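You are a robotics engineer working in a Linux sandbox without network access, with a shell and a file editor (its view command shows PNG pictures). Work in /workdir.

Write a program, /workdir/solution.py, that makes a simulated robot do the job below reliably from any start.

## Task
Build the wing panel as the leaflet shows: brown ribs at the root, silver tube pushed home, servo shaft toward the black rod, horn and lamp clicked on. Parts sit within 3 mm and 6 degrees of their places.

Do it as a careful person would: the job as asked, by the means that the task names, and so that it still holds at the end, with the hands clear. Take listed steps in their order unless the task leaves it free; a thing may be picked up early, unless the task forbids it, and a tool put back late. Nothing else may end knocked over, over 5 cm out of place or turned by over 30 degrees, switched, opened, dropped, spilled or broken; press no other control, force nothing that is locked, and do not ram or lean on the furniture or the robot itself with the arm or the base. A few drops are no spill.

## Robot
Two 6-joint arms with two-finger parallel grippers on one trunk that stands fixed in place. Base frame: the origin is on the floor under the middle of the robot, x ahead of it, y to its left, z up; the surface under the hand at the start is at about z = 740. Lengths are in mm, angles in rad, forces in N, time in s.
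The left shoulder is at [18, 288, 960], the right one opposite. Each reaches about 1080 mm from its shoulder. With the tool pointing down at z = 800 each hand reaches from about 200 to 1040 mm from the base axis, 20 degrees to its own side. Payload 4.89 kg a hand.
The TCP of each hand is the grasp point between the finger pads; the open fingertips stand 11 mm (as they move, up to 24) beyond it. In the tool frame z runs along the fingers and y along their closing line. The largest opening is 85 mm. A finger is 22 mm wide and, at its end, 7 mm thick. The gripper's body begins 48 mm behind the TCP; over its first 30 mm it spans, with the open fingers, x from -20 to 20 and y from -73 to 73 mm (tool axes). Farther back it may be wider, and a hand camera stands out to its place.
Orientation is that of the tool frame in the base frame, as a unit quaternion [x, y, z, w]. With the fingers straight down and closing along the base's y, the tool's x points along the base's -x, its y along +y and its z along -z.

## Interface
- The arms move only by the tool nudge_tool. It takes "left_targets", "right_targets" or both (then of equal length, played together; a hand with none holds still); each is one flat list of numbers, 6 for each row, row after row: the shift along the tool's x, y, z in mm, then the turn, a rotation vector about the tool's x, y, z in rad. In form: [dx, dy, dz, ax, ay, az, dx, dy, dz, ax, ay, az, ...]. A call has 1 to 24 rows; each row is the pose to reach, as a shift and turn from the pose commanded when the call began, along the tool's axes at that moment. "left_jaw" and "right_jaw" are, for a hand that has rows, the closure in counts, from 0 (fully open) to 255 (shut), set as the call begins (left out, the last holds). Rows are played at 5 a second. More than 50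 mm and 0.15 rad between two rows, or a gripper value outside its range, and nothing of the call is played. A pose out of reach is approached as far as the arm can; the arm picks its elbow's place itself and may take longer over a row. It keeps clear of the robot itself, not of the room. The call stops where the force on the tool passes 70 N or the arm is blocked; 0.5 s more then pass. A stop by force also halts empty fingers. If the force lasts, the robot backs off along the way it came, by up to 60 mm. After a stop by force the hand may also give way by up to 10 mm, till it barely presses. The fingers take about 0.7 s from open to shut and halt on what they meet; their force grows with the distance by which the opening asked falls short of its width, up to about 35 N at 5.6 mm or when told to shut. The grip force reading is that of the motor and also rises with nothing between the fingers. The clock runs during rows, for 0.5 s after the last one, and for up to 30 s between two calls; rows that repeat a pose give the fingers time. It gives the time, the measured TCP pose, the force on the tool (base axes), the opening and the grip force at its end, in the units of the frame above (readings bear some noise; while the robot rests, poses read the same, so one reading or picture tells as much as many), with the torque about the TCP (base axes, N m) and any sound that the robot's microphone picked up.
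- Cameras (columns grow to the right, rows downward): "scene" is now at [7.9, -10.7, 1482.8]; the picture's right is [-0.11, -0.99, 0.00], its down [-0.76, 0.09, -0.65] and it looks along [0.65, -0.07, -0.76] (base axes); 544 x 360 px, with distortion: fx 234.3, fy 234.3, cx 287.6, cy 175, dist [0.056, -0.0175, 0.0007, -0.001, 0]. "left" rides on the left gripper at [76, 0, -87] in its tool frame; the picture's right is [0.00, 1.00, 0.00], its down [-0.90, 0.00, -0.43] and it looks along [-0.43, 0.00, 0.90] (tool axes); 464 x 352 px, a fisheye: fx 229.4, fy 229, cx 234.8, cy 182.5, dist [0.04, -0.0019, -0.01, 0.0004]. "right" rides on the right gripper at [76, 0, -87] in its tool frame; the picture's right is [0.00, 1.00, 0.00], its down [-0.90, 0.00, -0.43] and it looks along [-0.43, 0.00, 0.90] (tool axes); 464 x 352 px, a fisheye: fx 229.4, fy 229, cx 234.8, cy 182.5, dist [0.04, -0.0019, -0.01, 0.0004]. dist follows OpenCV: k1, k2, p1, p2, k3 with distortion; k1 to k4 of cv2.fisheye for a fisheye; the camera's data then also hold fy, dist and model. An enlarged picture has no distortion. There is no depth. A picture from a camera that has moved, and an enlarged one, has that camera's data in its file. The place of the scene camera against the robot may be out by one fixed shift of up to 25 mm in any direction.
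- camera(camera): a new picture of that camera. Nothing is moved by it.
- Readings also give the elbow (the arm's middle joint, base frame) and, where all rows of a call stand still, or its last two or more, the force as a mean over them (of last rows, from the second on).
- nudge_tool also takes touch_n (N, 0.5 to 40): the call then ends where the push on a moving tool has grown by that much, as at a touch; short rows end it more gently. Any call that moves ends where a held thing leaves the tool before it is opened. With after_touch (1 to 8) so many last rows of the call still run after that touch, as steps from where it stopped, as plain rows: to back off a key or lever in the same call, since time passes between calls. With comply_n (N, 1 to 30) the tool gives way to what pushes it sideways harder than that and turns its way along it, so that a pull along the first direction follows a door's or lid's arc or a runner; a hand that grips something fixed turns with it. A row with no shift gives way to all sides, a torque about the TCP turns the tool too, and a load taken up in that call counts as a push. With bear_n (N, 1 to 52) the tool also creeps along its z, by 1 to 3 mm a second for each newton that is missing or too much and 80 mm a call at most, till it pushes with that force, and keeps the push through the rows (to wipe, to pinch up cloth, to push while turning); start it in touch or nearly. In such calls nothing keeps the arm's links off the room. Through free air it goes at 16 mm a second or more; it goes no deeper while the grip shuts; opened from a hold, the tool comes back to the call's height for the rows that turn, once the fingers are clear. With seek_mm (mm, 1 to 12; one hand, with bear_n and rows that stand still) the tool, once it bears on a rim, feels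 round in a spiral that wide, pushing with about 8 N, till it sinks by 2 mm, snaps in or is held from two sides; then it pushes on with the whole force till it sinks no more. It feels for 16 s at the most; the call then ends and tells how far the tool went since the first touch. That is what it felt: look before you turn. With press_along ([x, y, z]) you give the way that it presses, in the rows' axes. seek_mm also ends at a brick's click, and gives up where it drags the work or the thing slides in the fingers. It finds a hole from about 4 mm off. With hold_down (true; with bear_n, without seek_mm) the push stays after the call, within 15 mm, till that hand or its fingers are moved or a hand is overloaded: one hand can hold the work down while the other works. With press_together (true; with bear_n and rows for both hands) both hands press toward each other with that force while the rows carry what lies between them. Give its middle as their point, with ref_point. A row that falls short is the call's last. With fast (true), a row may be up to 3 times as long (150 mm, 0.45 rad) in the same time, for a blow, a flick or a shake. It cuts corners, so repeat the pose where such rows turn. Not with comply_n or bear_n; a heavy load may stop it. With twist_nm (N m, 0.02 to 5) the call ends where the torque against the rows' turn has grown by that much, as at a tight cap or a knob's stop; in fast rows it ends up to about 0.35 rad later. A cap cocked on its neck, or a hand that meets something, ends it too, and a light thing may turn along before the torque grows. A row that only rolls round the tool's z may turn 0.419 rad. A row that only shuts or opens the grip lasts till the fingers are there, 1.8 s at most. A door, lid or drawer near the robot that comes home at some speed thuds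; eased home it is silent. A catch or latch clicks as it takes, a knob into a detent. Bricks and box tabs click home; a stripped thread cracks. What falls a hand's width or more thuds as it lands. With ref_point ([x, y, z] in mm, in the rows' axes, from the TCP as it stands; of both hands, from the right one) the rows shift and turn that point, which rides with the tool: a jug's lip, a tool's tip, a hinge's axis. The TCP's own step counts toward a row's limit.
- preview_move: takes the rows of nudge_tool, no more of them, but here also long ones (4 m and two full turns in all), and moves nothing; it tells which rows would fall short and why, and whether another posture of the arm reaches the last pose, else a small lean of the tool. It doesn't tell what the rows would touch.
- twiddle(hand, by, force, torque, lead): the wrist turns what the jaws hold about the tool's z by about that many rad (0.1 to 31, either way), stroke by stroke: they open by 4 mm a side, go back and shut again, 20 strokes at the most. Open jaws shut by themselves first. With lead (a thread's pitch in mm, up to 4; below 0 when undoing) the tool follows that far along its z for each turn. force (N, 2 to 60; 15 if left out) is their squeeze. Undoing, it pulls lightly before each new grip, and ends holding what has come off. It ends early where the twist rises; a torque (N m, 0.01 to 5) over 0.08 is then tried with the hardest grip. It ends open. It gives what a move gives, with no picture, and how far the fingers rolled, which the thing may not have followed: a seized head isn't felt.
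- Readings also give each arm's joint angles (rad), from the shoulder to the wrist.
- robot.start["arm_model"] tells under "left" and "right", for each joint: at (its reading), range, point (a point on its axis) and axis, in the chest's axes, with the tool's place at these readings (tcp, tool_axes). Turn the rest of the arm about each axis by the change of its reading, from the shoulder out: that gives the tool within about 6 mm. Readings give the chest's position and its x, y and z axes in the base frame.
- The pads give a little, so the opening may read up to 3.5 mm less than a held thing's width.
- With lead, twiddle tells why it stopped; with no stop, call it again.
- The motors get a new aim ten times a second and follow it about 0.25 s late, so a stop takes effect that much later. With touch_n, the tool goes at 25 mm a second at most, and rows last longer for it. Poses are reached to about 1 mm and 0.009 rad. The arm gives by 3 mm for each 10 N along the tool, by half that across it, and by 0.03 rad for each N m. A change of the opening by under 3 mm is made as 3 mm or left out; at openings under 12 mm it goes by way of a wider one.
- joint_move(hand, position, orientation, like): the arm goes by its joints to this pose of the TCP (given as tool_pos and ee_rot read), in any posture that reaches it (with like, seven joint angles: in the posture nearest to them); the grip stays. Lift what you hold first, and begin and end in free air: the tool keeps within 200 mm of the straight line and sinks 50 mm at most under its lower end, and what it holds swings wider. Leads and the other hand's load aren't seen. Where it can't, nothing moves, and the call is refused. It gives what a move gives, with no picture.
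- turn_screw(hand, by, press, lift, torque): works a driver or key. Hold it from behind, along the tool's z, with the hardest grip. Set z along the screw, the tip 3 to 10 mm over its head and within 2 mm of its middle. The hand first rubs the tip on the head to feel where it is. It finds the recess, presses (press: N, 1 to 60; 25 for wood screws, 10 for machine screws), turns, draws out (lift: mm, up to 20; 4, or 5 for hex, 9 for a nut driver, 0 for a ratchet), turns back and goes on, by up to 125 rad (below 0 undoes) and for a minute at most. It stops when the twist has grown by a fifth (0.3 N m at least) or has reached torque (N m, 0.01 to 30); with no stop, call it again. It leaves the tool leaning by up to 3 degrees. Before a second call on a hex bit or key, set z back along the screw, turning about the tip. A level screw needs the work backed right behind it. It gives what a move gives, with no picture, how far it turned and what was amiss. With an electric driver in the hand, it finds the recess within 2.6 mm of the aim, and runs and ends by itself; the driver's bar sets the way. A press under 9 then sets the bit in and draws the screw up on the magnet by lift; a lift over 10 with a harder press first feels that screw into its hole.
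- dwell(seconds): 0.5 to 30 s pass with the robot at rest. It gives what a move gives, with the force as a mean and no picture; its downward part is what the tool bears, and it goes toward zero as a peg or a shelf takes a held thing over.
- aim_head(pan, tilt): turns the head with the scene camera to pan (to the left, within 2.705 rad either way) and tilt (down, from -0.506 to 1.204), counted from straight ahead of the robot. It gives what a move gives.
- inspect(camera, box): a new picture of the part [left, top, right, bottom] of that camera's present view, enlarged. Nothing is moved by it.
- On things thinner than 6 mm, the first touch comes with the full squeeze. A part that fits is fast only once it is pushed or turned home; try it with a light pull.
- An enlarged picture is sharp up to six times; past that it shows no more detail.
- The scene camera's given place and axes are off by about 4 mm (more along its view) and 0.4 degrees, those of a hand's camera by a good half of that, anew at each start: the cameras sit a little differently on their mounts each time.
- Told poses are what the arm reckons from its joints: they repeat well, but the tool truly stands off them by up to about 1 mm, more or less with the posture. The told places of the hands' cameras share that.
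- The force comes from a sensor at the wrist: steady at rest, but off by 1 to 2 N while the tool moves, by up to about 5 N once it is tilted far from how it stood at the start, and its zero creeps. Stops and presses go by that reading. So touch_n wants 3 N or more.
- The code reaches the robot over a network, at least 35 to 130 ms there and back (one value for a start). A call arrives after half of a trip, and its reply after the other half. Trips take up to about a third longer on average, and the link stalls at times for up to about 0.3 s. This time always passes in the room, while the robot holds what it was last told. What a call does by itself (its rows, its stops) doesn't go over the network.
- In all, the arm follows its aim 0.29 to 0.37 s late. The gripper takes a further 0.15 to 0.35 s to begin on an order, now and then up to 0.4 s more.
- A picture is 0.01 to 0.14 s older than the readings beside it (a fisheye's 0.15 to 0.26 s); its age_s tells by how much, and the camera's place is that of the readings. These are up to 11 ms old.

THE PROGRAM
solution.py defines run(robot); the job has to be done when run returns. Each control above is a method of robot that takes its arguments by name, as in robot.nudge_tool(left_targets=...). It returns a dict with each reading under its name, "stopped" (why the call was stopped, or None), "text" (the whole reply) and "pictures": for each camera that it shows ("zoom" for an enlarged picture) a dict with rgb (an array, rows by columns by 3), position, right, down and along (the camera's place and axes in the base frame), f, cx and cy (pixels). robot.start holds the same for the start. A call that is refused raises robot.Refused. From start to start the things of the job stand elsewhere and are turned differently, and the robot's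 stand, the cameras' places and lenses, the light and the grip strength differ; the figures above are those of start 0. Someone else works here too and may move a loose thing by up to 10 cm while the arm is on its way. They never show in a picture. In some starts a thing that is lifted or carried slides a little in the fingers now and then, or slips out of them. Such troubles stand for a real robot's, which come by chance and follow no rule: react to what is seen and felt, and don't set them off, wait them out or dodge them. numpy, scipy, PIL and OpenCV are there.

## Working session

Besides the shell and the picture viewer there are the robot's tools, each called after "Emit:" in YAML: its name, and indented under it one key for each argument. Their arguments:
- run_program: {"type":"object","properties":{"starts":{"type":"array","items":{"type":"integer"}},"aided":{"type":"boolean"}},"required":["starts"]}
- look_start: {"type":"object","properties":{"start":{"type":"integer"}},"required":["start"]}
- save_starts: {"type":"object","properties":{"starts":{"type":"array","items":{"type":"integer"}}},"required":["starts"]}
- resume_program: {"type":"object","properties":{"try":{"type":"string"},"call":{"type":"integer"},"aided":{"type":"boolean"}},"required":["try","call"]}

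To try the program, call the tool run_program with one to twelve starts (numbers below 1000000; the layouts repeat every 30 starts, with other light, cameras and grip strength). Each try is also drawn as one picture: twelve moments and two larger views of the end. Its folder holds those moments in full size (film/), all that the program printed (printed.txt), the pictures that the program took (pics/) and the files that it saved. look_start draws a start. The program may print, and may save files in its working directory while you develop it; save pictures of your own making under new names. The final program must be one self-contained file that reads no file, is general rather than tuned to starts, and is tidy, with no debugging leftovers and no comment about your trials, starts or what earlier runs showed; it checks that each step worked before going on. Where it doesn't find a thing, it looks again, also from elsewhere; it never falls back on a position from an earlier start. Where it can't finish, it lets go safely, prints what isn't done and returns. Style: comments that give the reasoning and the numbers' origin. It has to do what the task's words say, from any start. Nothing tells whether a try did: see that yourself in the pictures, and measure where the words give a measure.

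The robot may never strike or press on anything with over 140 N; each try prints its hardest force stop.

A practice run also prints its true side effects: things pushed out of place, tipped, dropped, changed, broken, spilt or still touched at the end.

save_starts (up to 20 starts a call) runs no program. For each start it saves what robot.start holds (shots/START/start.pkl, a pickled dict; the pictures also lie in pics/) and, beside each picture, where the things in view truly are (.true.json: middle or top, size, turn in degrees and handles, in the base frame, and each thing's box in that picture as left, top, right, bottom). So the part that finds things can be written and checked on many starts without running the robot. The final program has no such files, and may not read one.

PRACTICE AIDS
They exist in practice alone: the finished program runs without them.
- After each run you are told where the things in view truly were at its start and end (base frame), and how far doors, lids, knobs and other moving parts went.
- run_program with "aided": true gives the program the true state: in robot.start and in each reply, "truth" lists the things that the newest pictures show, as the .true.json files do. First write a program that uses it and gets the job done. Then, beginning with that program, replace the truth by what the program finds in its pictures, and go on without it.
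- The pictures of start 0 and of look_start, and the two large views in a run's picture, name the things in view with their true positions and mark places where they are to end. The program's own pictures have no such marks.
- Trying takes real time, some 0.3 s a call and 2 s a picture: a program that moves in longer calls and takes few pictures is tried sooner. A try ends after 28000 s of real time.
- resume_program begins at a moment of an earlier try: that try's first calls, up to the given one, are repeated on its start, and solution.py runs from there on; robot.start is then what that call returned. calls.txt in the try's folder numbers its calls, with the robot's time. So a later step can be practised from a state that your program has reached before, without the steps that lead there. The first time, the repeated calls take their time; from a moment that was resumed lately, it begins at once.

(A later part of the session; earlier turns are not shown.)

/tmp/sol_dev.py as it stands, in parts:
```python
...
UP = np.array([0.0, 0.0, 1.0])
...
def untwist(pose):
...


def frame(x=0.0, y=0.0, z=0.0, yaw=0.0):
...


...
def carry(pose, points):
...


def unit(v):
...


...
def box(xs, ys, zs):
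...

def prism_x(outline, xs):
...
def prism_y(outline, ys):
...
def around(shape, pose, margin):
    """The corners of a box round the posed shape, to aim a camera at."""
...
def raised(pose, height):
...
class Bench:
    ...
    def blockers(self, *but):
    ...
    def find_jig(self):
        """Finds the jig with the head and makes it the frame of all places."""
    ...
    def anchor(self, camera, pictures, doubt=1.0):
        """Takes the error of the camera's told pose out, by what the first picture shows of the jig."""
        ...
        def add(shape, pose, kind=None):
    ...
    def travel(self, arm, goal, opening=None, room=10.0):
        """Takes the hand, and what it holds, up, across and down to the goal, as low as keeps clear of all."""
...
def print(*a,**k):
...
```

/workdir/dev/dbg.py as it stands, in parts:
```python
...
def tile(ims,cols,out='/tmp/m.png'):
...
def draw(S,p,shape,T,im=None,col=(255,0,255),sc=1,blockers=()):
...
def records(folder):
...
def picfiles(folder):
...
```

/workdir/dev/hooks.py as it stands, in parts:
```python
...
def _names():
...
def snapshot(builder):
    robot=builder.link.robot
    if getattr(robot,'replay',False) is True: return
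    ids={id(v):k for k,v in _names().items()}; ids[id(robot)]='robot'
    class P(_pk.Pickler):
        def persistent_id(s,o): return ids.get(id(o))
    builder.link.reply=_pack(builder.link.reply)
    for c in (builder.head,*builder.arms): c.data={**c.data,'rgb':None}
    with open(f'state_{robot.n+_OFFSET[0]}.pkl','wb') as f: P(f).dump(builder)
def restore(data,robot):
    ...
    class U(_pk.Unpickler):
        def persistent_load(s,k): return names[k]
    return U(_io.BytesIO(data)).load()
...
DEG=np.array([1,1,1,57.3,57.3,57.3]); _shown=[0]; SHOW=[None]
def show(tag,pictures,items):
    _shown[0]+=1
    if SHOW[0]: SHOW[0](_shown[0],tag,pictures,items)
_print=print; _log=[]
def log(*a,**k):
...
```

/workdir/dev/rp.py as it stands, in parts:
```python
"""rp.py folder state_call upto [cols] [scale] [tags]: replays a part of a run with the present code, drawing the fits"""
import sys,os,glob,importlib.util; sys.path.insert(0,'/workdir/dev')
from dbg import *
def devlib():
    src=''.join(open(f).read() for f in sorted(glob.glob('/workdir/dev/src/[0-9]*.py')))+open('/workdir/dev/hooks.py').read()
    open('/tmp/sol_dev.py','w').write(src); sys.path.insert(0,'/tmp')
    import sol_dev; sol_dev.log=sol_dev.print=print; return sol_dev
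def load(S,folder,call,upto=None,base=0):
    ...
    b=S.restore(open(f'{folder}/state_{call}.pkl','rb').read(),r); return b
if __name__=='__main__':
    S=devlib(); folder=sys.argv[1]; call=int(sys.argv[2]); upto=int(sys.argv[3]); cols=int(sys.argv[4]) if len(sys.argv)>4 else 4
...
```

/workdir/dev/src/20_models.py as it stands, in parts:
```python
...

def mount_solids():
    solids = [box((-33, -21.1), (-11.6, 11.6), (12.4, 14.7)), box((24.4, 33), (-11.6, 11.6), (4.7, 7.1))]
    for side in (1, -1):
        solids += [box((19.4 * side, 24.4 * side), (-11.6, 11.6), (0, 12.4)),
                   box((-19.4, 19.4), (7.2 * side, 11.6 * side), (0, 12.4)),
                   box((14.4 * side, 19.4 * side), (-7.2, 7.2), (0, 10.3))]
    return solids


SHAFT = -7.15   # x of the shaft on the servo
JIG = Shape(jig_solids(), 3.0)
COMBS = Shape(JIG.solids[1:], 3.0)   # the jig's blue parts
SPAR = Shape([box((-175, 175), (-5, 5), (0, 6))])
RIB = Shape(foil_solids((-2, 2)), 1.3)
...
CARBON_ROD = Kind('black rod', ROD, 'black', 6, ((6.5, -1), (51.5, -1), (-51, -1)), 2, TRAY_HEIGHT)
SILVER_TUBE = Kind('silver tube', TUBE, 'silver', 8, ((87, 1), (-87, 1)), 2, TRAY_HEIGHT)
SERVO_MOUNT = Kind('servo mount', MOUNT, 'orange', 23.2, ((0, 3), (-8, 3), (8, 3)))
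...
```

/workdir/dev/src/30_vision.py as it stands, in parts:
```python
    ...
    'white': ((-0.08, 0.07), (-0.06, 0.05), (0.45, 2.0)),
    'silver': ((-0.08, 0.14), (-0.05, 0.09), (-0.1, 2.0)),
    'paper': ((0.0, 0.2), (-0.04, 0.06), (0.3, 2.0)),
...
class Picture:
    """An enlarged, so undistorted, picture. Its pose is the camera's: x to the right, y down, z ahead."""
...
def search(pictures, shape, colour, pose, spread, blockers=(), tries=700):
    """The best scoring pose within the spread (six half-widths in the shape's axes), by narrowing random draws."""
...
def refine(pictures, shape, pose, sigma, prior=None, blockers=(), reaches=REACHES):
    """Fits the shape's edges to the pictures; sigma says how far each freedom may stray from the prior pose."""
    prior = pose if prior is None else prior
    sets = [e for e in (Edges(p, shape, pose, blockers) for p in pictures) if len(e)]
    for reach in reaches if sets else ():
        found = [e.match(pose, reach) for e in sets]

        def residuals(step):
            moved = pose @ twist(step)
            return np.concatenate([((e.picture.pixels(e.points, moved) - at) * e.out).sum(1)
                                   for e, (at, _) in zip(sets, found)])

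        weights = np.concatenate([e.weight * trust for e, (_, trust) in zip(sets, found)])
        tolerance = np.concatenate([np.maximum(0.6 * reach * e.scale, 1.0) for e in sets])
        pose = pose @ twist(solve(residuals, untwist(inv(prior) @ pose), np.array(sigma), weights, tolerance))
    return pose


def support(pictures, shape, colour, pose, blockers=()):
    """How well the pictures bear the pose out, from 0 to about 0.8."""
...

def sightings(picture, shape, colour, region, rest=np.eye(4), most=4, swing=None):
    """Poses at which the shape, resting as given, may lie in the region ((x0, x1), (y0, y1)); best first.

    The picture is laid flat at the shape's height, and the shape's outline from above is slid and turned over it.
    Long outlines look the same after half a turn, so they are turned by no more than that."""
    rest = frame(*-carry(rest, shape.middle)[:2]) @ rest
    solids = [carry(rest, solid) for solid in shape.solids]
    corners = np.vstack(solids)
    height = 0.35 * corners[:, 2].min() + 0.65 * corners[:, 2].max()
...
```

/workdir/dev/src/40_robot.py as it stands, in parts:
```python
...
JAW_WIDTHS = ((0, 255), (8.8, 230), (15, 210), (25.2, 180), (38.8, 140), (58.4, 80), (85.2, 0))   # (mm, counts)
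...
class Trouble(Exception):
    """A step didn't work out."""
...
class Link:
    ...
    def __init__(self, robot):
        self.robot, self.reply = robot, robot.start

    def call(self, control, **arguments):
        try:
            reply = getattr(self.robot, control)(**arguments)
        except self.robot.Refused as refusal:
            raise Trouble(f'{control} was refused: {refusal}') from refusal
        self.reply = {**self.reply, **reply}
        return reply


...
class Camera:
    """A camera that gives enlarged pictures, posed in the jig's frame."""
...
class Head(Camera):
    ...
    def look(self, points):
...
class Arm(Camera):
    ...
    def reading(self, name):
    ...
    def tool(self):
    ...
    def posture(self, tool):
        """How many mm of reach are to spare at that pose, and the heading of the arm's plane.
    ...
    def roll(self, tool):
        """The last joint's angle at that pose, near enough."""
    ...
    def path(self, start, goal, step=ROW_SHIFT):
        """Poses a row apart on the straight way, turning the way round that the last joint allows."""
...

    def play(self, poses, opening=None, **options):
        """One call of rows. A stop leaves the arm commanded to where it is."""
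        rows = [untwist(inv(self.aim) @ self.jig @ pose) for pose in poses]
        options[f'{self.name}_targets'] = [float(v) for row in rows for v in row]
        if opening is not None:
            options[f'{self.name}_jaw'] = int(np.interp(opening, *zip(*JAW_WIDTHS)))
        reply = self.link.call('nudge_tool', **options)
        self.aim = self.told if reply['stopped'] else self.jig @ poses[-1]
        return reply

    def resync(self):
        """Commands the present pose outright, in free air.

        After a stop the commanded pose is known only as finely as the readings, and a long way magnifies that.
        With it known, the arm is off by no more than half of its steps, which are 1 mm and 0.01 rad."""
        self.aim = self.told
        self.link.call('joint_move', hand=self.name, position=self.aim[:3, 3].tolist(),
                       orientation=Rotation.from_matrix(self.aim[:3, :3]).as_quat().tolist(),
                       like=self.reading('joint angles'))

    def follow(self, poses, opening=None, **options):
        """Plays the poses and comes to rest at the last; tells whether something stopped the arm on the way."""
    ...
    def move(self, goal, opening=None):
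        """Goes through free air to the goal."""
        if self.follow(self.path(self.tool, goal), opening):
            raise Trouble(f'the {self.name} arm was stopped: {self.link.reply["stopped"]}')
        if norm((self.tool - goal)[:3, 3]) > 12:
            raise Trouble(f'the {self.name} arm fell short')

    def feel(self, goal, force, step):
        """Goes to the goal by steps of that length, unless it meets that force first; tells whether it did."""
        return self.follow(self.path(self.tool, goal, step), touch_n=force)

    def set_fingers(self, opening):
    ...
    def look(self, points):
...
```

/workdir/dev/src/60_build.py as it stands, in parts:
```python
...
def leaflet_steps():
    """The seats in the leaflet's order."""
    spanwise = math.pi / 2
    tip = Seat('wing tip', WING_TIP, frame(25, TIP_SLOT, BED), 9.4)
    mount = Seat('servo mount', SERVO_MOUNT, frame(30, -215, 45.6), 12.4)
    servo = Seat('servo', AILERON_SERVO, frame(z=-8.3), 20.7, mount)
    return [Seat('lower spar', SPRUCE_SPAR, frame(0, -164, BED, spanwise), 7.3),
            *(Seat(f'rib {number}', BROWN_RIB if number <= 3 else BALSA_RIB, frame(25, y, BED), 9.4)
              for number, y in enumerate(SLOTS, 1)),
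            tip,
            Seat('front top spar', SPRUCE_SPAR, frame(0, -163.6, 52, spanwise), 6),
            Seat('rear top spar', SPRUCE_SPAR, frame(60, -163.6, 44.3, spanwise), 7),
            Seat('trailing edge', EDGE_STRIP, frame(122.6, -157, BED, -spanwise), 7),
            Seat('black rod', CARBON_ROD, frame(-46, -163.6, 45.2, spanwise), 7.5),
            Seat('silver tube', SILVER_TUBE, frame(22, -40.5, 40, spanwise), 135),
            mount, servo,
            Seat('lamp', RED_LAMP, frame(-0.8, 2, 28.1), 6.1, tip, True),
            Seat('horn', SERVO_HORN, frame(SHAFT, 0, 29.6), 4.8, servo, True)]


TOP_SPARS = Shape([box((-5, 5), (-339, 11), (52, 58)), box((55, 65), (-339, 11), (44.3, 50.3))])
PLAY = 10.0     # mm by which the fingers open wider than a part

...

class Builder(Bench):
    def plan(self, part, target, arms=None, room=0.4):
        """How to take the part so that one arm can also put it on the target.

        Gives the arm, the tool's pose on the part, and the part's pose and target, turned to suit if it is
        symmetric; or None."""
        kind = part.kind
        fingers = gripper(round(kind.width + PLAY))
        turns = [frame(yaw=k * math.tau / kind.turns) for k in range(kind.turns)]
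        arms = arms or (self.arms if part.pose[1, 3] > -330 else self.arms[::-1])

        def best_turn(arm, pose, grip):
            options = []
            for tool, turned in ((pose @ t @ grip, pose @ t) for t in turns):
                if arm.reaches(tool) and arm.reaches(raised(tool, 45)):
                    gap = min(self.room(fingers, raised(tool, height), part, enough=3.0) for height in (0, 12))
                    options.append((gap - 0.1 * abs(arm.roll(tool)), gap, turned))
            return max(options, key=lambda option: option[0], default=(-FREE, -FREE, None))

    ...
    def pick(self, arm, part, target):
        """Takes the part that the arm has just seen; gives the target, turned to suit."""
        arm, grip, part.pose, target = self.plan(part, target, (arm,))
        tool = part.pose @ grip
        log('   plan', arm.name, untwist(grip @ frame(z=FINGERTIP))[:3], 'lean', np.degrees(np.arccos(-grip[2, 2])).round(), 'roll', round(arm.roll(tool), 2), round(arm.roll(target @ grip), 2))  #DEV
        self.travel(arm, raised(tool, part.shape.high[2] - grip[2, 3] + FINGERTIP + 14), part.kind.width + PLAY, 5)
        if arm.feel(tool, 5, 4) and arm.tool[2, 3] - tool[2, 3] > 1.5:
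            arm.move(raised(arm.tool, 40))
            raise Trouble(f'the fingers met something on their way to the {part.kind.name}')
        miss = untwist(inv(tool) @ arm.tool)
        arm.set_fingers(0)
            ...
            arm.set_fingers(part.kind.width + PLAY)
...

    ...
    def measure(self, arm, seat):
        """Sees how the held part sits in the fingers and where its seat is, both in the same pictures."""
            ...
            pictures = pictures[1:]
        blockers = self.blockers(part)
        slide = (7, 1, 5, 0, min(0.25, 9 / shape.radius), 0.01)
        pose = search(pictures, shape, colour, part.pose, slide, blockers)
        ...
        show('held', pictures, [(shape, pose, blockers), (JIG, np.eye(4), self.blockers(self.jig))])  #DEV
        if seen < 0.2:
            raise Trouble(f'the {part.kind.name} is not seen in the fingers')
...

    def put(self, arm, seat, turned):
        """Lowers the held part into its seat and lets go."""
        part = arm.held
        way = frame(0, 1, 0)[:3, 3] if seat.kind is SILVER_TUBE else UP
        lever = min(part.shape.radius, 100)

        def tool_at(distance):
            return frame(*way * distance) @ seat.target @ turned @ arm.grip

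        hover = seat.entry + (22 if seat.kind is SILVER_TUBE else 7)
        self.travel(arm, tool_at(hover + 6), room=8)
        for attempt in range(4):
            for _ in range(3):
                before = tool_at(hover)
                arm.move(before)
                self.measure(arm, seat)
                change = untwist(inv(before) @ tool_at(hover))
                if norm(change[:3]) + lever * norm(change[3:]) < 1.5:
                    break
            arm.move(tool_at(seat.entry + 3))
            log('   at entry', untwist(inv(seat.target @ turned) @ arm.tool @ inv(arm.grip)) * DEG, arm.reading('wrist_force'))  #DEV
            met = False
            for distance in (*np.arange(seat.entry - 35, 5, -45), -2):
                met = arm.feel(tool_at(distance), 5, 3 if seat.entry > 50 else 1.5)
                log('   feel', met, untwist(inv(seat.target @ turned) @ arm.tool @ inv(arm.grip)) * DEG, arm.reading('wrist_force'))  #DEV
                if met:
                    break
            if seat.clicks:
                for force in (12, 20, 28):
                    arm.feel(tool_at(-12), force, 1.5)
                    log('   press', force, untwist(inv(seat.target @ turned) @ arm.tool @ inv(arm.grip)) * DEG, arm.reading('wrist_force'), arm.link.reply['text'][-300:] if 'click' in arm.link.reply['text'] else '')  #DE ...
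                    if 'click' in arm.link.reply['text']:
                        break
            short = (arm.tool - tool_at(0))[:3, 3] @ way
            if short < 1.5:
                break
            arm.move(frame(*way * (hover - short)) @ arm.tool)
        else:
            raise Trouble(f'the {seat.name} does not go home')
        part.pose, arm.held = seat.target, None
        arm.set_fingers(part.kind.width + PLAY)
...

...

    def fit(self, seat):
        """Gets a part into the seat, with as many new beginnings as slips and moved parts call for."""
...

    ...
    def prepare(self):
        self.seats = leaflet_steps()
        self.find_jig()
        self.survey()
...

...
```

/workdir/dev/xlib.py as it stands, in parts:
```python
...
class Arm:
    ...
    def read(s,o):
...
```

View /tmp/m.png

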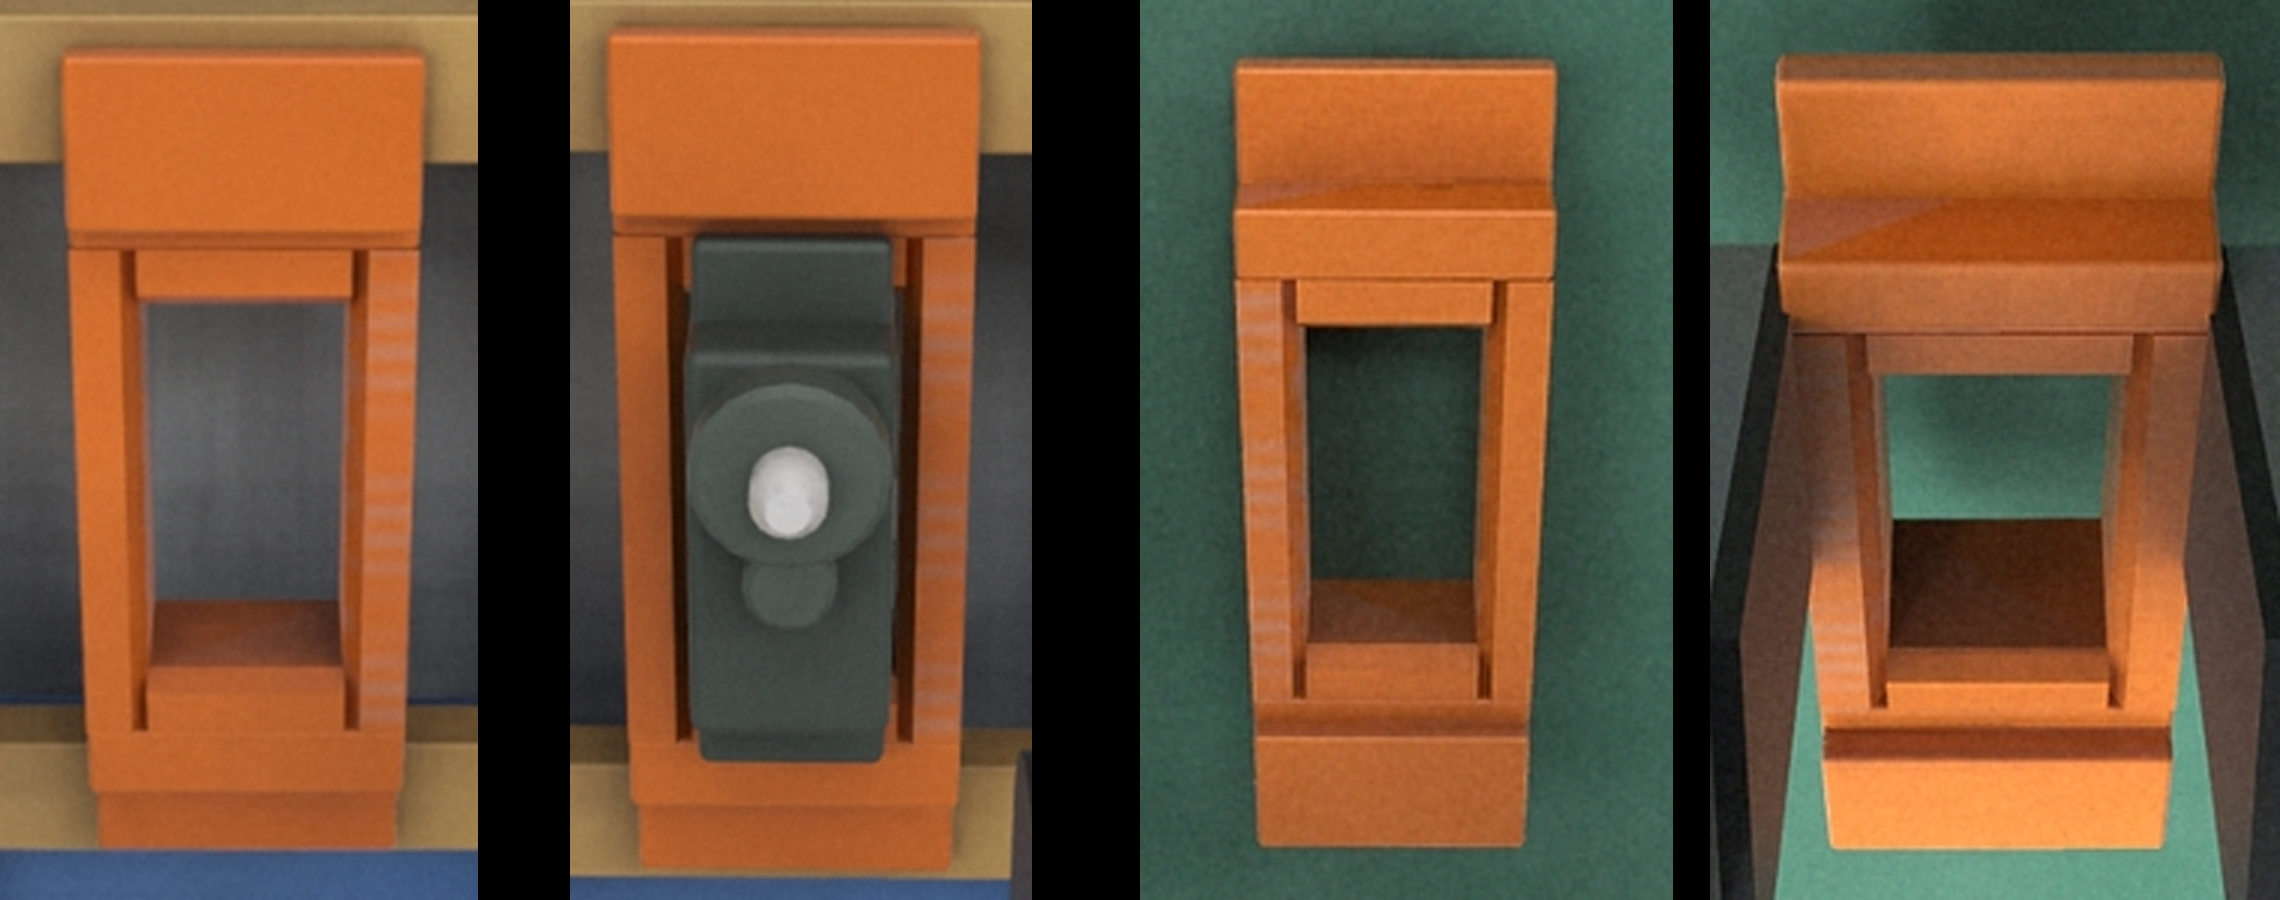

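```bash
cd /workdir && python - <<'EOF'
def sub(f,*pairs):
    p='/workdir/dev/src/'+f; s=open(p).read()
    for a,b in zip(pairs[::2],pairs[1::2]):
        if isinstance(a,tuple):
            i=s.index(a[0]); j=s.index(a[1],i) if a[1] else len(s); s=s[:i]+b+s[j:]
        else:
            assert a in s,(f,a); s=s.replace(a,b)
    open(p,'w').write(s)
open('/workdir/dev/ed.py','w').write('''def sub(f,*pairs):
    p='/workdir/dev/src/'+f; s=open(p).read()
    for a,b in zip(pairs[::2],pairs[1::2]):
        if isinstance(a,tuple):
            i=s.index(a[0]); j=s.index(a[1],i) if a[1] else len(s); s=s[:i]+b+s[j:]
        else:
            assert a in s,(f,a); s=s.replace(a,b)
    open(p,'w').write(s)
''')
sub('20_models.py',("def mount_solids","SHAFT ="),'''def mount_solids():
    def wall(inner, outer, side):
        """In section, with the chamfer that leads the servo in."""
        return np.array([(inner, 0), (outer, 0), (outer, 12.4), (inner + 1.7, 12.4), (inner, 10.3)]) * (side, 1)

    solids = [box((-33, -21.1), (-11.6, 11.6), (12.4, 14.7)), box((24.4, 33), (-11.6, 11.6), (4.7, 7.1))]
    for side in (1, -1):
        solids += [box((19.4 * side, 24.4 * side), (-11.6, 11.6), (0, 12.4)),
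                   prism_x(wall(7.2, 11.6, side), (-19.4, 19.4)), prism_y(wall(14.4, 19.4, side), (-7.2, 7.2))]
    return solids


''',"((87, 1), (-87, 1))","((90, 1), (-90, 1))")
sub('30_vision.py',"""        weights = np.concatenate([e.weight * trust for e, (_, trust) in zip(sets, found)])
""","""        # Close up, it is no longer the pixels that limit a fit but the model, which is good to some 0.3 mm.
        weights = np.concatenate([e.weight * trust / (1 + (0.3 * e.scale) ** 2) for e, (_, trust) in zip(sets, found)])
""","""def sightings(""",'''def confirm(pictures, shape, colour, expected, sigma, spread, blockers):
    """(support, pose) of a shape that should be within sigma of the expected pose.

    Among many edges some other pose always fits a little, so one within the spread must fit clearly better."""
    near = refine(pictures, shape, expected, sigma, None, blockers)
    far = search(pictures, shape, colour, expected, spread, blockers)
    far = refine(pictures, shape, far, np.add(sigma, spread), expected, blockers)
    fits = [(support(pictures, shape, colour, pose, blockers), pose) for pose in (near, far)]
    log('     near', round(fits[0][0], 2), untwist(inv(expected) @ near) * DEG, 'far', round(fits[1][0], 2), untwist(inv(expected) @ far) * DEG)  #DEV
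    show('confirm', pictures, [(shape, near, blockers), (shape, far, blockers)], colour, expected, sigma, spread)  #DEV
    return fits[int(fits[1][0] > fits[0][0] + 0.06)]


def sightings(''',"""    'silver':""","""    'pale': ((-0.1, 0.16), (-0.06, 0.05), (-0.6, 2.0)),     # white in the fingers' shadow
    'silver':""")
sub('40_robot.py',"""        self.reply = {**self.reply, **reply}
""","""        self.reply = {**self.reply, **reply}
        self.heard += ' '.join(line for line in reply['text'].splitlines() if line.startswith('heard'))
""","""        self.robot, self.reply = robot, robot.start
""","""        self.robot, self.reply = robot, robot.start
        self.heard = ''
""",("    def play(self","    def resync"),'''    def play(self, poses, opening=None, **options):
        """One call of rows."""
        start, end = self.aim, self.jig @ poses[-1]
        options[f'{self.name}_targets'] = [float(v) for pose in poses for v in untwist(inv(start) @ self.jig @ pose)]
        if opening is not None:
            options[f'{self.name}_jaw'] = int(np.interp(opening, *zip(*JAW_WIDTHS)))
        reply = self.link.call('nudge_tool', **options)
        if not reply['stopped']:
            self.aim = end
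        elif "on the row's line" in reply['text']:
            way = unit((end - start)[:3, 3])
            self.aim = frame(*way * (way @ (self.told - end)[:3, 3])) @ end
        else:
            self.aim = self.told
        return reply

''',"self.follow(self.path(self.tool, goal), opening)","self.follow(self.path(inv(self.jig) @ self.aim, goal), opening)",
"self.follow(self.path(self.tool, goal, step), touch_n=force)","self.follow(self.path(inv(self.jig) @ self.aim, goal, step), touch_n=force)")
sub('60_build.py',"frame(z=-8.3), 20.7","frame(z=-6.2), 18.6",
"""                    options.append((gap - 0.1 * abs(arm.roll(tool)), gap, turned))""",
"""                    strain = 0.1 * abs(arm.roll(tool)) + max(0, 1 - arm.posture(tool)[0] / 30)
                    failures = sum(norm((tool - failed)[:3, 3]) < 4 for failed in self.failed_grips)
                    options.append((gap - strain - 2 * failures, gap, turned))""",
"""            arm.move(raised(arm.tool, 40))
            raise Trouble(f'the fingers met""","""            self.failed_grips.append(tool)
            raise Trouble(f'the fingers met""",
"""            arm.move(raised(arm.tool, 40))
            raise Trouble(f'the fingers did""","""            self.failed_grips.append(tool)
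            raise Trouble(f'the fingers did""",
"""class Builder(Bench):
""","""class Builder(Bench):
    def __init__(self, robot):
        super().__init__(robot)
        self.seats = leaflet_steps()
        self.failed_grips = []      # poses of the tool at which taking a part went wrong

""","""        self.seats = leaflet_steps()
        self.find_jig()""","        self.find_jig()",
("        blockers = self.blockers(part)\n        slide","        if seen < 0.2"),'''        # A part can only slide along the fingers' faces and pivot between them.
        seen, pose = confirm(pictures, shape, 'pale' if colour == 'white' else colour, part.pose,
                             (0.7, 0.4, 0.3, 0.005, 0.005, 0.01), (7, 0, 5, 0, min(0.25, 9 / shape.radius), 0),
                             self.blockers(part))
        log('   held', untwist(inv(part.pose) @ pose) * DEG, round(seen, 2), 'jig', untwist(arm.jig)[:3])  #DEV
''',("    def put(self","    def fit(self"),'''    def put(self, arm, seat, turned):
        """Lowers the held part into its seat, or slides the tube in, and lets go."""
        part = arm.held
        way = np.array([0, 1.0, 0]) if seat.kind is SILVER_TUBE else UP
        sideways = np.array([[1.0, 0, 0], np.cross(way, (1, 0, 0))])

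        def tool_at(distance, shift=(0, 0)):
            return frame(*way * distance + shift @ sideways) @ seat.target @ turned @ arm.grip

        def short():
            return (arm.tool - tool_at(0))[:3, 3] @ way

        def goes_home():
            """Where it jams, the part is rubbed sideways under a light push until it drops in."""
            for shift in RUBS:
                if any(shift):
                    arm.move(tool_at(short() - 1, shift))
                for distance in (*np.arange(short() - 40, 5, -40), -3.5):
                    if arm.feel(tool_at(distance, shift), 5, 3 if distance > 0 else 1.5):
                        break
                log('   feel', shift, untwist(inv(seat.target @ turned) @ arm.tool @ inv(arm.grip)) * DEG, arm.reading('wrist_force'))  #DEV
                if short() < (3.2 if seat.clicks else 1.8):
                    return not seat.clicks or self.click(arm, tool_at(-12, shift))
            return False

        hover = seat.entry + (22 if seat.kind is SILVER_TUBE else 7)
        self.travel(arm, tool_at(hover + 6), room=8)
        for _ in range(3):
            for _ in range(3):
                before = tool_at(hover)
                arm.move(before)
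                self.measure(arm, seat)
                change = untwist(inv(before) @ tool_at(hover))
                if norm(change[:3]) + part.shape.radius * norm(change[3:]) < 2.5:
                    break
            arm.move(tool_at(seat.entry + 3))
            log('   at entry', untwist(inv(seat.target @ turned) @ arm.tool @ inv(arm.grip)) * DEG, arm.reading('wrist_force'))  #DEV
            if goes_home():
                break
            arm.move(frame(*way * (hover - short())) @ arm.tool)
        else:
            raise Trouble(f'the {seat.name} does not go home')
        part.pose, arm.held = seat.target, None
        arm.set_fingers(part.kind.width + PLAY)
        arm.move(raised(arm.tool, 50))

    def click(self, arm, beyond):
        """Presses toward a pose beyond the seat, harder each time, until the part is heard to snap on."""
        self.link.heard = ''
        for force in (12, 18, 24, 30):
            arm.feel(beyond, force, 1.5)
            log('   press', force, arm.tool[:3, 3] - beyond[:3, 3] - 12 * UP, arm.reading('wrist_force'), self.link.heard)  #DEV
            if 'snap' in self.link.heard or 'click' in self.link.heard:
                return True
        return False

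    def inspect(self, arm, seat):
        """Looks at a part that was put in its seat, and tells whether it sits right."""
        part = seat.part
        shape = part.shape
        pictures = [arm.look(carry(arm.tool, box((-30, 110), (-60, 60), (70, 100))))]
        if shape.radius < 50:
            pictures.append(arm.look(around(shape, part.pose, 10)))
        self.anchor(arm, pictures)
        if shape.radius > 50:
            pictures.append(self.head.look(around(shape, part.pose, 20)))
            pictures[-1].blockers.append(arm.body)
            self.anchor(self.head, pictures[-1:])
        tilt = min(0.15, 6 / shape.radius)
        seen, part.pose = confirm(pictures, shape, part.kind.colour, seat.target, (1, 1, 0.2, 0.005, 0.005, 0.03),
                                  (6, 4, 6, 0.03, tilt, tilt), self.blockers(part))
        log('   placed', untwist(inv(seat.target) @ part.pose) * DEG, round(seen, 2))  #DEV

''',"""PLAY = 10.0""","""RUBS = ((0, 0), (1, 0), (-1, 0), (0, 1), (0, -1), (2, 0), (-2, 0))     # mm; the seats are tightest along x
PLAY = 10.0""")
p='/workdir/dev/hooks.py'; s=open(p).read()
a=s.index("def show(tag"); b=s.index("_print=print")
s=s[:a]+'''_cases=[]
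def _pickler(f,robot=None):
    ids={id(v):k for k,v in _names().items()}; ids[id(robot)]='robot'
    class P(_pk.Pickler):
        def persistent_id(s,o): return ids.get(id(o)) or getattr(o,'_key',None) if isinstance(o,Shape) else ids.get(id(o)) if o is not None else None
    return P(f)
_gripper=gripper
def gripper(*a):
    g=_gripper(*a); g._key=a; return g
_picture=Camera.picture
def _numbered(self,*a):
    p=_picture(self,*a); p.call=self.link.robot.n; p.mat=self.mat; return p
Camera.picture=_numbered
def show(tag,pictures,items,*extra):
    _shown[0]+=1
    if SHOW[0]: return SHOW[0](_shown[0],tag,pictures,items)
    if not _cases: _cases.append(open('cases.pkl','wb'))
    f=_io.BytesIO(); _pickler(f).dump((tag,[(p.call,p.focal,p.centre,p.pose,p.mat,p.blockers) for p in pictures],items,extra))
    _pk.dump(f.getvalue(),_cases[0]); _cases[0].flush()
'''+s[b:]
s=s.replace("""    ids={id(v):k for k,v in _names().items()}; ids[id(robot)]='robot'
    class P(_pk.Pickler):
        def persistent_id(s,o): return ids.get(id(o))
    builder""","    builder").replace("as f: P(f).dump(builder)","as f: _pickler(f,robot).dump(builder)").replace("return names[k]","return gripper(*k) if isinstance(k,tuple) else names[k]")
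open(p,'w').write(s)
EOF
dev/build.sh; cat > dev/cases.py <<'EOF'
"""cases.py folder first last [cols] [scale] [tags]: draws the fits that a run made between those calls"""
import sys; sys.path.insert(0,'/workdir/dev')
from rp import *
def cases(S,folder,first=0,last=1e9,tags=None):
    f=open(folder+'/cases.pkl','rb'); files=picfiles(folder)
    while True:
        try: tag,ps,items,extra=S.restore(pickle.load(f),None)
        except EOFError: return
        if not first<=ps[-1][0]<=last or (tags and tag not in tags): continue
        pictures=[]
        for call,focal,centre,pose,mat,bl in ps:
            p=S.Picture(cv2.imread(files[call])[:,:,::-1].copy(),focal,centre,pose,mat); p.blockers=bl; p.call=call; pictures.append(p)
        yield tag,pictures,items,extra
def name(S,sh): return next(k for k,v in vars(S).items() if v is sh)
if __name__=='__main__':
    S=devlib(); a=sys.argv; ims=[]; sc=float(a[5]) if len(a)>5 else 1
    for tag,pictures,items,extra in cases(S,a[1],int(a[2]),int(a[3]),a[6].split(',') if len(a)>6 else None):
        for p in pictures:
            im=None
            for (sh,T,bl),c in list(zip(items,((255,0,255),(0,255,255))))[::-1]: im=draw(S,p,sh,T,im,c,sc,bl)
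            cv2.putText(im,f'{p.call} {tag}',(3,14),0,.5,(0,0,255),1); ims.append(im)
    tile(ims,int(a[4]) if len(a)>4 else 4)
EOF
```

```text
(no output)
```

Emit:
run_program:
  starts: [0,12]
  aided: true

```text
start 0: the program ran to its end; ended at 699 s after 565 calls; force stops 0; side effects: none; picture: runs/019_start0/film.png
truly, at the start (base frame, mm): spruce spar middle [545.0, -56.0, 757.0], turned -89.0 degrees; spruce spar middle [579.0, -56.0, 757.0], turned -89.0 degrees; spruce spar middle [613.0, -55.0, 757.0], turned -89.0 degrees; plywood rib middle [756.0, -426.0, 759.0], turned -93.0 degrees; plywood rib middle [761.0, -336.0, 759.0], turned -93.0 degrees; plywood rib middle [752.0, -486.0, 759.0], turned -93.0 degrees; balsa rib middle [763.0, -306.0, 759.0], turned -93.0 degrees; balsa rib middle [758.0, -396.0, 759.0], turned -93.0 degrees; balsa rib middle [754.0, -456.0, 759.0], turned -93.0 degrees; balsa rib middle [759.0, -366.0, 759.0], turned -93.0 degrees; white wing tip middle [756.0, -569.0, 757.0], turned -76.0 degrees; carbon rod middle [676.0, 358.0, 757.0], turned -3.0 degrees; aluminium joiner tube middle [675.0, 322.0, 758.0], turned -3.0 degrees; trailing edge strip middle [678.0, 401.0, 756.0], turned -3.0 degrees; servo mount middle [988.0, 221.0, 747.0], turned 86.0 degrees; aileron servo middle [784.0, 216.0, 757.0], turned 16.0 degrees
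truly, at the end (base frame, mm): spruce spar middle [779.0, -48.0, 787.0], turned -90.0 degrees; spruce spar middle [719.0, -47.0, 795.0], turned -90.0 degrees; spruce spar middle [718.0, -48.0, 773.0], turned -90.0 degrees; plywood rib middle [744.0, 70.0, 784.0], turned -90.0 degrees; plywood rib middle [744.0, 115.0, 784.0], turned -90.0 degrees; plywood rib middle [744.0, 25.0, 784.0], turned -90.0 degrees; balsa rib middle [744.0, -20.0, 784.0], turned -90.0 degrees; balsa rib middle [743.0, -135.0, 784.0], turned -90.0 degrees; balsa rib middle [744.0, -175.0, 784.0], turned -90.0 degrees; balsa rib middle [744.0, -65.0, 784.0], turned -90.0 degrees; white wing tip middle [744.0, -222.0, 787.0], turned -90.0 degrees; carbon rod middle [673.0, -48.0, 788.0], turned -90.0 degrees; aluminium joiner tube middle [741.0, 75.0, 783.0], turned -90.0 degrees; trailing edge strip middle [841.0, -41.0, 772.0], turned -90.0 degrees; servo mount middle [749.0, -100.0, 793.0], turned -90.0 degrees; aileron servo middle [750.0, -101.0, 797.0], turned 0.0 degrees

start 12: the program ran to its end; ended at 390 s after 292 calls; force stops 0; side effects: none; picture: runs/019_start12/film.png
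truly, at the start (base frame, mm): spruce spar middle [580.0, 79.0, 757.0], turned -87.0 degrees; spruce spar middle [614.0, 81.0, 757.0], turned -87.0 degrees; spruce spar middle [647.0, 83.0, 757.0], turned -87.0 degrees; plywood rib middle [854.0, -291.0, 759.0], turned -86.0 degrees; plywood rib middle [847.0, -201.0, 759.0], turned -86.0 degrees; plywood rib middle [858.0, -351.0, 759.0], turned -86.0 degrees; balsa rib middle [844.0, -172.0, 759.0], turned -86.0 degrees; balsa rib middle [851.0, -261.0, 759.0], turned -86.0 degrees; balsa rib middle [856.0, -321.0, 759.0], turned -86.0 degrees; balsa rib middle [849.0, -231.0, 759.0], turned -86.0 degrees; white wing tip middle [679.0, -232.0, 757.0], turned -10.0 degrees; carbon rod middle [811.0, 450.0, 757.0], turned 10.0 degrees; aluminium joiner tube middle [818.0, 415.0, 758.0], turned 10.0 degrees; trailing edge strip middle [803.0, 493.0, 756.0], turned 10.0 degrees; servo mount middle [726.0, 573.0, 747.0], turned -87.0 degrees; aileron servo middle [605.0, 350.0, 757.0], turned -68.0 degrees
truly, at the end (base frame, mm): spruce spar middle [580.0, 79.0, 757.0], turned -87.0 degrees; spruce spar middle [614.0, 81.0, 757.0], turned -87.0 degrees; spruce spar middle [768.0, 100.0, 773.0], turned -90.0 degrees; plywood rib middle [793.0, 221.0, 784.0], turned -90.0 degrees; plywood rib middle [793.0, 265.0, 784.0], turned -90.0 degrees; plywood rib middle [793.0, 176.0, 784.0], turned -90.0 degrees; balsa rib middle [793.0, 131.0, 784.0], turned -90.0 degrees; balsa rib middle [835.0, -200.0, 752.0], turned 5.0 degrees; balsa rib middle [856.0, -321.0, 759.0], turned -86.0 degrees; balsa rib middle [793.0, 86.0, 784.0], turned -90.0 degrees; white wing tip middle [679.0, -232.0, 757.0], turned -10.0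 degrees; carbon rod middle [811.0, 450.0, 757.0], turned 10.0 degrees; aluminium joiner tube middle [818.0, 415.0, 758.0], turned 10.0 degrees; trailing edge strip middle [803.0, 493.0, 756.0], turned 10.0 degrees; servo mount middle [726.0, 573.0, 747.0], turned -87.0 degrees; aileron servo middle [605.0, 350.0, 757.0], turned -68.0 degrees
rib 6: the rib 6 does not go home
the balsa rib slipped out of the fingers
```

```bash
cd /workdir; sed -n '/== wing tip/,$p' runs/019_start0/log.txt | grep -v "ways\|closed\|sight\|held" | cut -c1-170; echo; sed -n '/== rib 6/,$p' runs/019_start12/log.txt | cut -c1-170 | head -24;  tail -4 runs/019_start12/log.txt | cut -c1-170
```

```text
== wing tip call 265 t 330.3
   plan right [0. 0. 8.] lean 0.0 roll 0.64 -0.09
     near 0.47 [-0.07  0.22  0.25 -0.11  0.27  0.02] far 0.47 [-0.24  0.23  0.15 -0.1   0.63  0.03]
   at entry [ 0.54  0.29 12.07  0.18 -0.25  0.05] [0.0, -0.5, 0.0]
   feel (0, 0) [ 0.06  0.32  0.37  0.07 -0.13  0.05] [0.1, -0.5, 1.1]
     near 0.49 [ 0.05  0.13  0.22 -0.08  0.12  0.03] far 0.49 [ 0.09  0.1   0.71 -0.18 -0.11  0.04]
   placed [ 0.05  0.13  0.22 -0.08  0.12  0.03] 0.49
== front top spar call 289 t 358.5
   plan left [ 6.5  0.  -1.5] lean 0.0 roll -1.01 -1.13
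     near 0.73 [ 0.34 -0.51  0.25  0.   -0.11 -0.22] far 0.72 [ 0.44 -0.37  0.5   0.   -0.06 -0.29]
   at entry [-0.34  0.01  8.44 -0.08 -0.02 -0.18] [-0.5, -0.2, 0.2]
   feel (0, 0) [-0.43  0.2   0.24 -0.08 -0.02 -0.18] [-0.7, -0.1, 2.5]
     near 0.72 [-0.79 -0.09  0.19 -0.   -0.1  -0.03] far 0.74 [-0.91  0.18  0.6   0.35  0.01 -0.15]
   placed [-0.79 -0.09  0.19 -0.   -0.1  -0.03] 0.72
== rear top spar call 320 t 394.2
   plan left [ 6.5  0.  -1.5] lean 0.0 roll -0.98 -1.16
     near 0.66 [ 0.91 -0.44  0.37  0.   -0.1  -0.05] far 0.67 [ 1.12 -0.17  0.77 -0.01  0.06 -0.22]
   at entry [-0.04  0.19  9.64 -0.08  0.14 -0.01] [-0.7, 0.5, 0.7]
   feel (0, 0) [ 0.   -0.03  0.11 -0.08 -0.18 -0.01] [0.1, 0.2, 1.2]
     near 0.67 [ 0.08  0.07  0.08 -0.01 -0.08 -0.08] far 0.68 [ 0.13  0.12  0.21 -0.17 -0.06 -0.11]
   placed [ 0.08  0.07  0.08 -0.01 -0.08 -0.08] 0.67
== trailing edge call 349 t 424.8
   plan left [-44.5   0.   -2. ] lean 0.0 roll -0.25 -1.24
     near 0.69 [-0.86  0.66  0.47 -0.04  0.04 -0.15] far 0.71 [-1.2   0.21  1.18  0.09 -0.19 -0.4 ]
   at entry [ 0.27  0.23  9.46 -0.21  0.04  0.04] [0.4, 0.1, 0.5]
   feel (0, 0) [-0.04 -0.15  0.36 -0.21  0.04  0.04] [0.1, -0.5, 1.9]
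     near 0.73 [-0.26  0.78  0.13  0.06  0.03 -0.12] far 0.74 [-0.34  0.65  0.41  0.56 -0.03 -0.2 ]
   placed [-0.26  0.78  0.13  0.06  0.03 -0.12] 0.73
== black rod call 378 t 457.5
   plan left [ 6.5  0.  -1. ] lean 0.0 roll -0.16 -1.1
     near 0.55 [ 0.97 -0.61  0.32  0.02 -0.02  0.02] far 0.58 [ 1.52 -0.24  1.17  0.01  0.21 -0.22]
   at entry [-0.01 -0.14 10.33 -0.15 -0.14 -0.11] [0.1, -0.4, 0.6]
   feel (0, 0) [-0.2   0.53 -2.47 -0.15 -0.14  0.05] [-1.5, 0.3, 3.4]
     near 0.61 [ 0.35 -1.    0.04  0.   -0.04 -0.06] far 0.61 [ 0.37 -1.01  0.13 -0.02 -0.08 -0.05]
   placed [ 0.35 -1.    0.04  0.   -0.04 -0.06] 0.61
== silver tube call 407 t 490.5
   plan left [90.  0.  1.] lean 0.0 roll -0.13 -1.4
     near 0.21 [-0.07  0.36 -0.25 -0.01 -0.01 -0.19] far 0.43 [ 2.66 -0.13  2.28  0.    0.27 -0.35]
     near 0.42 [ 0.23  0.09 -0.07 -0.    0.02 -0.07] far 0.42 [ 2.72 -0.07 -0.29  0.    0.14 -0.11]
   at entry [138.     0.7   -0.72   0.     0.08  -0.21] [0.1, -0.5, 0.5]
   feel (0, 0) [-1.03  0.27  0.79 -0.08  0.16 -0.21] [-0.2, 2.0, 0.6]
     near 0.4 [ 0.51  0.04 -0.02 -0.    0.08  0.05] far 0.49 [-0.87  1.85  0.34 -0.02  0.17 -1.54]
   placed [-0.87  1.85  0.34 -0.02  0.17 -1.54] 0.49
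== servo mount call 442 t 536.3
   plan left [-8.    0.    4.79] lean 11.0 roll -0.01 -2.68
     near 0.33 [ 0.92  0.68  0.2  -0.08  0.06 -0.13] far 0.35 [ 3.71  0.63 -2.79 -0.07 -9.51  0.02]
   spars [-0.09  0.   -0.   -0.    0.   -0.  ]
   at entry [ 0.42 -0.25 14.94 -0.05  0.14 -0.05] [-0.3, -0.8, 1.0]
   feel (0, 0) [-0.2   0.06 -0.25 -0.05  0.02 -0.05] [-0.9, -0.2, 0.9]
     near 0.43 [ 0.52  0.21  0.   -0.03 -0.04 -0.04] far 0.42 [ 1.05  0.19  0.77 -0.17 -0.36 -0.02]
   placed [ 0.52  0.21  0.   -0.03 -0.04 -0.04] 0.43
== servo call 470 t 574.4
   plan left [-3.   0.  21.5] lean 0.0 roll 0.38 0.49
     near 0.43 [-0.21  0.28 -0.12 -0.07 -0.06 -0.05] far 0.43 [ 5.37  0.26 -4.02 -0.08 -5.05 -0.06]
   base [ 0.36 -0.04  0.01  0.01  0.16 -0.08]
   at entry [-0.53  0.04 21.3  -0.22  0.01  0.05] [-0.3, -0.1, 0.9]
   feel (0, 0) [-0.05 -0.33  0.1  -0.22  0.01  0.05] [-0.3, -0.2, 1.9]
     near 0.46 [-0.12 -0.23  0.03  0.01  0.06 -0.15] far 0.46 [-2.16 -0.26  2.01 -0.09  2.22 -0.01]
   placed [-0.12 -0.23  0.03  0.01  0.06 -0.15] 0.46
== lamp call 495 t 607.6
   plan right [0. 0. 2.] lean 0.0 roll 0.05 -0.09
     near 0.44 [ 0.39 -0.01 -0.01 -0.   -0.02 -0.  ] far 0.42 [ 0.08 -0.02  1.41 -0.   -6.39 -0.  ]
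   base [ 0.26 -0.3  -0.01  0.03  0.01  0.01]
   at entry [ 0.45  0.16  8.83  0.12 -0.27 -0.01] [0.8, 0.0, 1.0]
   feel (0, 0) [ 0.26  0.06  0.53  0.12 -0.27 -0.01] [0.3, -0.1, 1.3]
   press 12 [0.34 0.21 0.53] [0.2, -0.2, 1.6] 
   press 18 [ 0.23  0.21 -0.77] [0.2, 0.0, 1.7] heard: snap
     near 0.74 [-0.51  0.16 -0.03 -0.   -0.01 -0.02] far 0.8 [ 1.35  0.18 -2.84 -0.03 -2.39 -0.86]
   placed [-0.51  0.16 -0.03 -0.   -0.01 -0.02] 0.74
== horn call 523 t 645.8
   guesses [(0.6, array([-137.,   42.,   -0.])), (0.6, array([-137.,   42.,   -0.])), (0.6, array([-137.,   42.,   -0.]))]
   plan left [0.  0.  1.8] lean 0.0 roll 0.89 0.49
     near 0.5 [-0.33  0.19 -0.05 -0.01  0.01  0.03] far 0.51 [-4.61  0.17  4.6  -0.02 32.3   0.06]
   base [ 0.13  0.11  0.01 -0.03  0.06  0.02]
   at entry [-0.08  0.32  8.36 -0.03 -0.04  0.16] [0.3, -0.4, 0.7]
   feel (0, 0) [ 0.16  0.43  1.86 -0.03 -0.04  0.16] [-0.5, -0.7, 2.4]
   press 12 [0.55 0.05 1.66] [0.2, -1.1, 3.4] 
   press 18 [ 0.66 -0.45  0.26] [0.0, -0.7, 3.0] heard: snap
     near 0.75 [ 1.23 -0.95  0.04  0.01  0.01  0.17] far 0.73 [ 0.24 -0.95  1.82  0.11  1.21  0.18]
   placed [ 1.23 -0.95  0.04  0.01  0.01  0.17] 0.75

== rib 6 call 219 t 296.1
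     ways [0.63, 0.74]
   sight [ -2.5    0.78   0.04   0.04  -0.51 179.86] 0.74
   plan right [ 0.  0. 10.] lean 0.0 roll 0.04 2.76
   closed 4.0 miss [ 0.31  0.02  0.32  0.2  -0.01  0.01] force [0.4, 0.3, 0.0]
     near 0.57 [ 0.03 -0.1   0.02 -0.03  0.01 -0.44] far 0.57 [-2.98 -0.1  -1.39 -0.05 -4.24 -0.42]
   held [ 0.03 -0.1   0.02 -0.03  0.01 -0.44] 0.57 jig [768.53 265.74 738.46]
   at entry [ 0.08  0.22 12.29  0.05  0.21 -0.03] [0.4, 0.0, 0.0]
   feel (0, 0) [-0.    0.2   5.19  0.05  0.21 -0.03] [0.1, 0.4, 1.2]
   feel (1, 0) [ 0.53  0.21  5.09  0.05 -0.02 -0.15] [0.3, 0.8, 0.7]
   feel (-1, 0) [-1.17 -0.    5.19  0.05 -0.02 -0.15] [0.8, 0.5, 0.4]
   feel (0, 1) [-0.2   0.07  5.09 -0.18  0.2  -0.15] [1.1, -0.4, 0.1]
   feel (0, -1) [-0.2  -0.63  4.89 -0.18  0.2  -0.15] [1.0, 0.9, 0.7]
   feel (2, 0) [ 1.53 -0.42  4.5  -0.18  0.32 -0.15] [0.0, 0.4, 0.6]
   feel (-2, 0) [-2.2   0.26  4.59 -0.18  0.2  -0.15] [1.1, 0.6, 0.9]
     near 0.58 [-0.14 -0.17 -0.01 -0.03 -0.02  0.07] far 0.6 [-3.37 -0.2   0.84 -0.04 -3.68  0.07]
   held [-0.14 -0.17 -0.01 -0.03 -0.02  0.07] 0.58 jig [768.5  265.47 738.43]
   at entry [-0.33 -0.31 12.31 -0.21  0.18 -0.08] [0.5, 0.3, -0.2]
   feel (0, 0) [-0.21 -0.13  4.51 -0.21  0.18 -0.08] [-0.1, 0.4, 1.3]
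   feel (1, 0) [ 0.59 -0.12  4.51 -0.21  0.18 -0.08] [0.4, 0.5, 1.0]
   feel (-1, 0) [-1.18 -0.24  4.01 -0.21  0.3  -0.08] [0.7, 0.7, 1.6]
   feel (0, 1) [-0.28  0.37  4.01 -0.21  0.3  -0.08] [-0.2, -0.2, 1.1]
   feel (0, -1) [-0.78 -0.43  4.01 -0.21  0.3  -0.08] [0.3, 0.8, 0.9]
   feel (2, 0) [ 1.42 -0.32  3.72 -0.21  0.3  -0.08] [0.4, 0.9, 0.8]
   feel (2, 0) [ 1.3  -0.39  3.57 -0.26  0.29 -0.09] [-0.3, 0.9, 0.8]
   feel (-2, 0) [-2.1   0.1   3.56 -0.26  0.29 -0.09] [0.6, 1.0, 1.4]
rib 6: the rib 6 does not go home
the balsa rib slipped out of the fingers
```

```bash
cd /workdir && python dev/cases.py runs/019_start12 195 240 4 1 sight,confirm; grep ways runs/019_start12/log.txt | tr '\n' ' '; python - <<'EOF'
import sys; sys.path.insert(0,'/workdir/dev')
from dbg import *
R=records('/workdir/runs/019_start12')
for n,(name,k,r) in list(enumerate(R))[-8:]:
    print(n,name,{a:(len(b)//6 if isinstance(b,list) else b) for a,b in k.items()},r.get('clock'),r.get('right_tool_pos'),r.get('right_ee_rot'),r.get('right_width'),r.get('right_wrist_force'),r.get('stopped'))
EOF
```

```text
     ways [0.76, 0.59]      ways [0.43, 0.32]      ways [0.32, 0.25]      ways [0.69, 0.65]      ways [0.58, 0.57]      ways [0.56, 0.47]      ways [0.68, 0.51]      ways [0.59, 0.53]      ways [0.85, 0.69]      ways [0.86, 0.74]      ways [0.63, 0.74] 285 nudge_tool {'touch_n': 5, 'right_targets': 6} 378.4 [794.4, 15.1, 804.8] [1.0, 0.0, -0.004, 0.0] 4.0 [-0.3, 0.9, 0.8] stopped in row 4 (right hand): the force on the tool changed by as much as was asked; the commanded pose now lies on the row's line, as far along as the tool got
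286 nudge_tool {'right_targets': 2} 379.5 [791.0, 15.5, 804.8] [1.0, 0.0, -0.003, 0.0] 4.0 [1.4, 0.9, 2.1] None
287 nudge_tool {'touch_n': 5, 'right_targets': 6} 380.9 [791.0, 15.6, 804.8] [1.0, 0.0, -0.004, 0.0] 4.0 [0.6, 1.0, 1.4] stopped in row 4 (right hand): the force on the tool changed by as much as was asked; the commanded pose now lies on the row's line, as far along as the tool got
288 nudge_tool {'right_targets': 2} 382.0 [791.1, 15.4, 817.0] [1.0, 0.0, -0.003, 0.0] 4.0 [0.5, 1.0, -0.1] None
289 nudge_tool {'left_targets': 2} 383.1 [791.0, 15.4, 817.1] [1.0, 0.0, -0.003, 0.0] 4.0 [0.3, 0.6, -0.3] None
290 nudge_tool {'right_targets': 2} 384.3 [790.7, 15.3, 832.5] [1.0, 0.0, -0.003, 0.0] 4.0 [-0.3, 0.4, -0.6] None
291 joint_move {'hand': 'right', 'position': 0, 'orientation': 0, 'like': 1} 385.2 [790.7, 15.3, 832.4] [1.0, 0.0, -0.003, 0.0] 4.0 [-0.1, 0.4, -0.5] None
292 nudge_tool {'right_targets': 22} 390.0 [842.0, -237.7, 832.1] [-0.164, 0.986, 0.002, 0.0] 0.0 [0.1, 0.7, -0.6] stopped in row 22 (right hand): the held thing left the tool; the commanded pose is now the measured one
```

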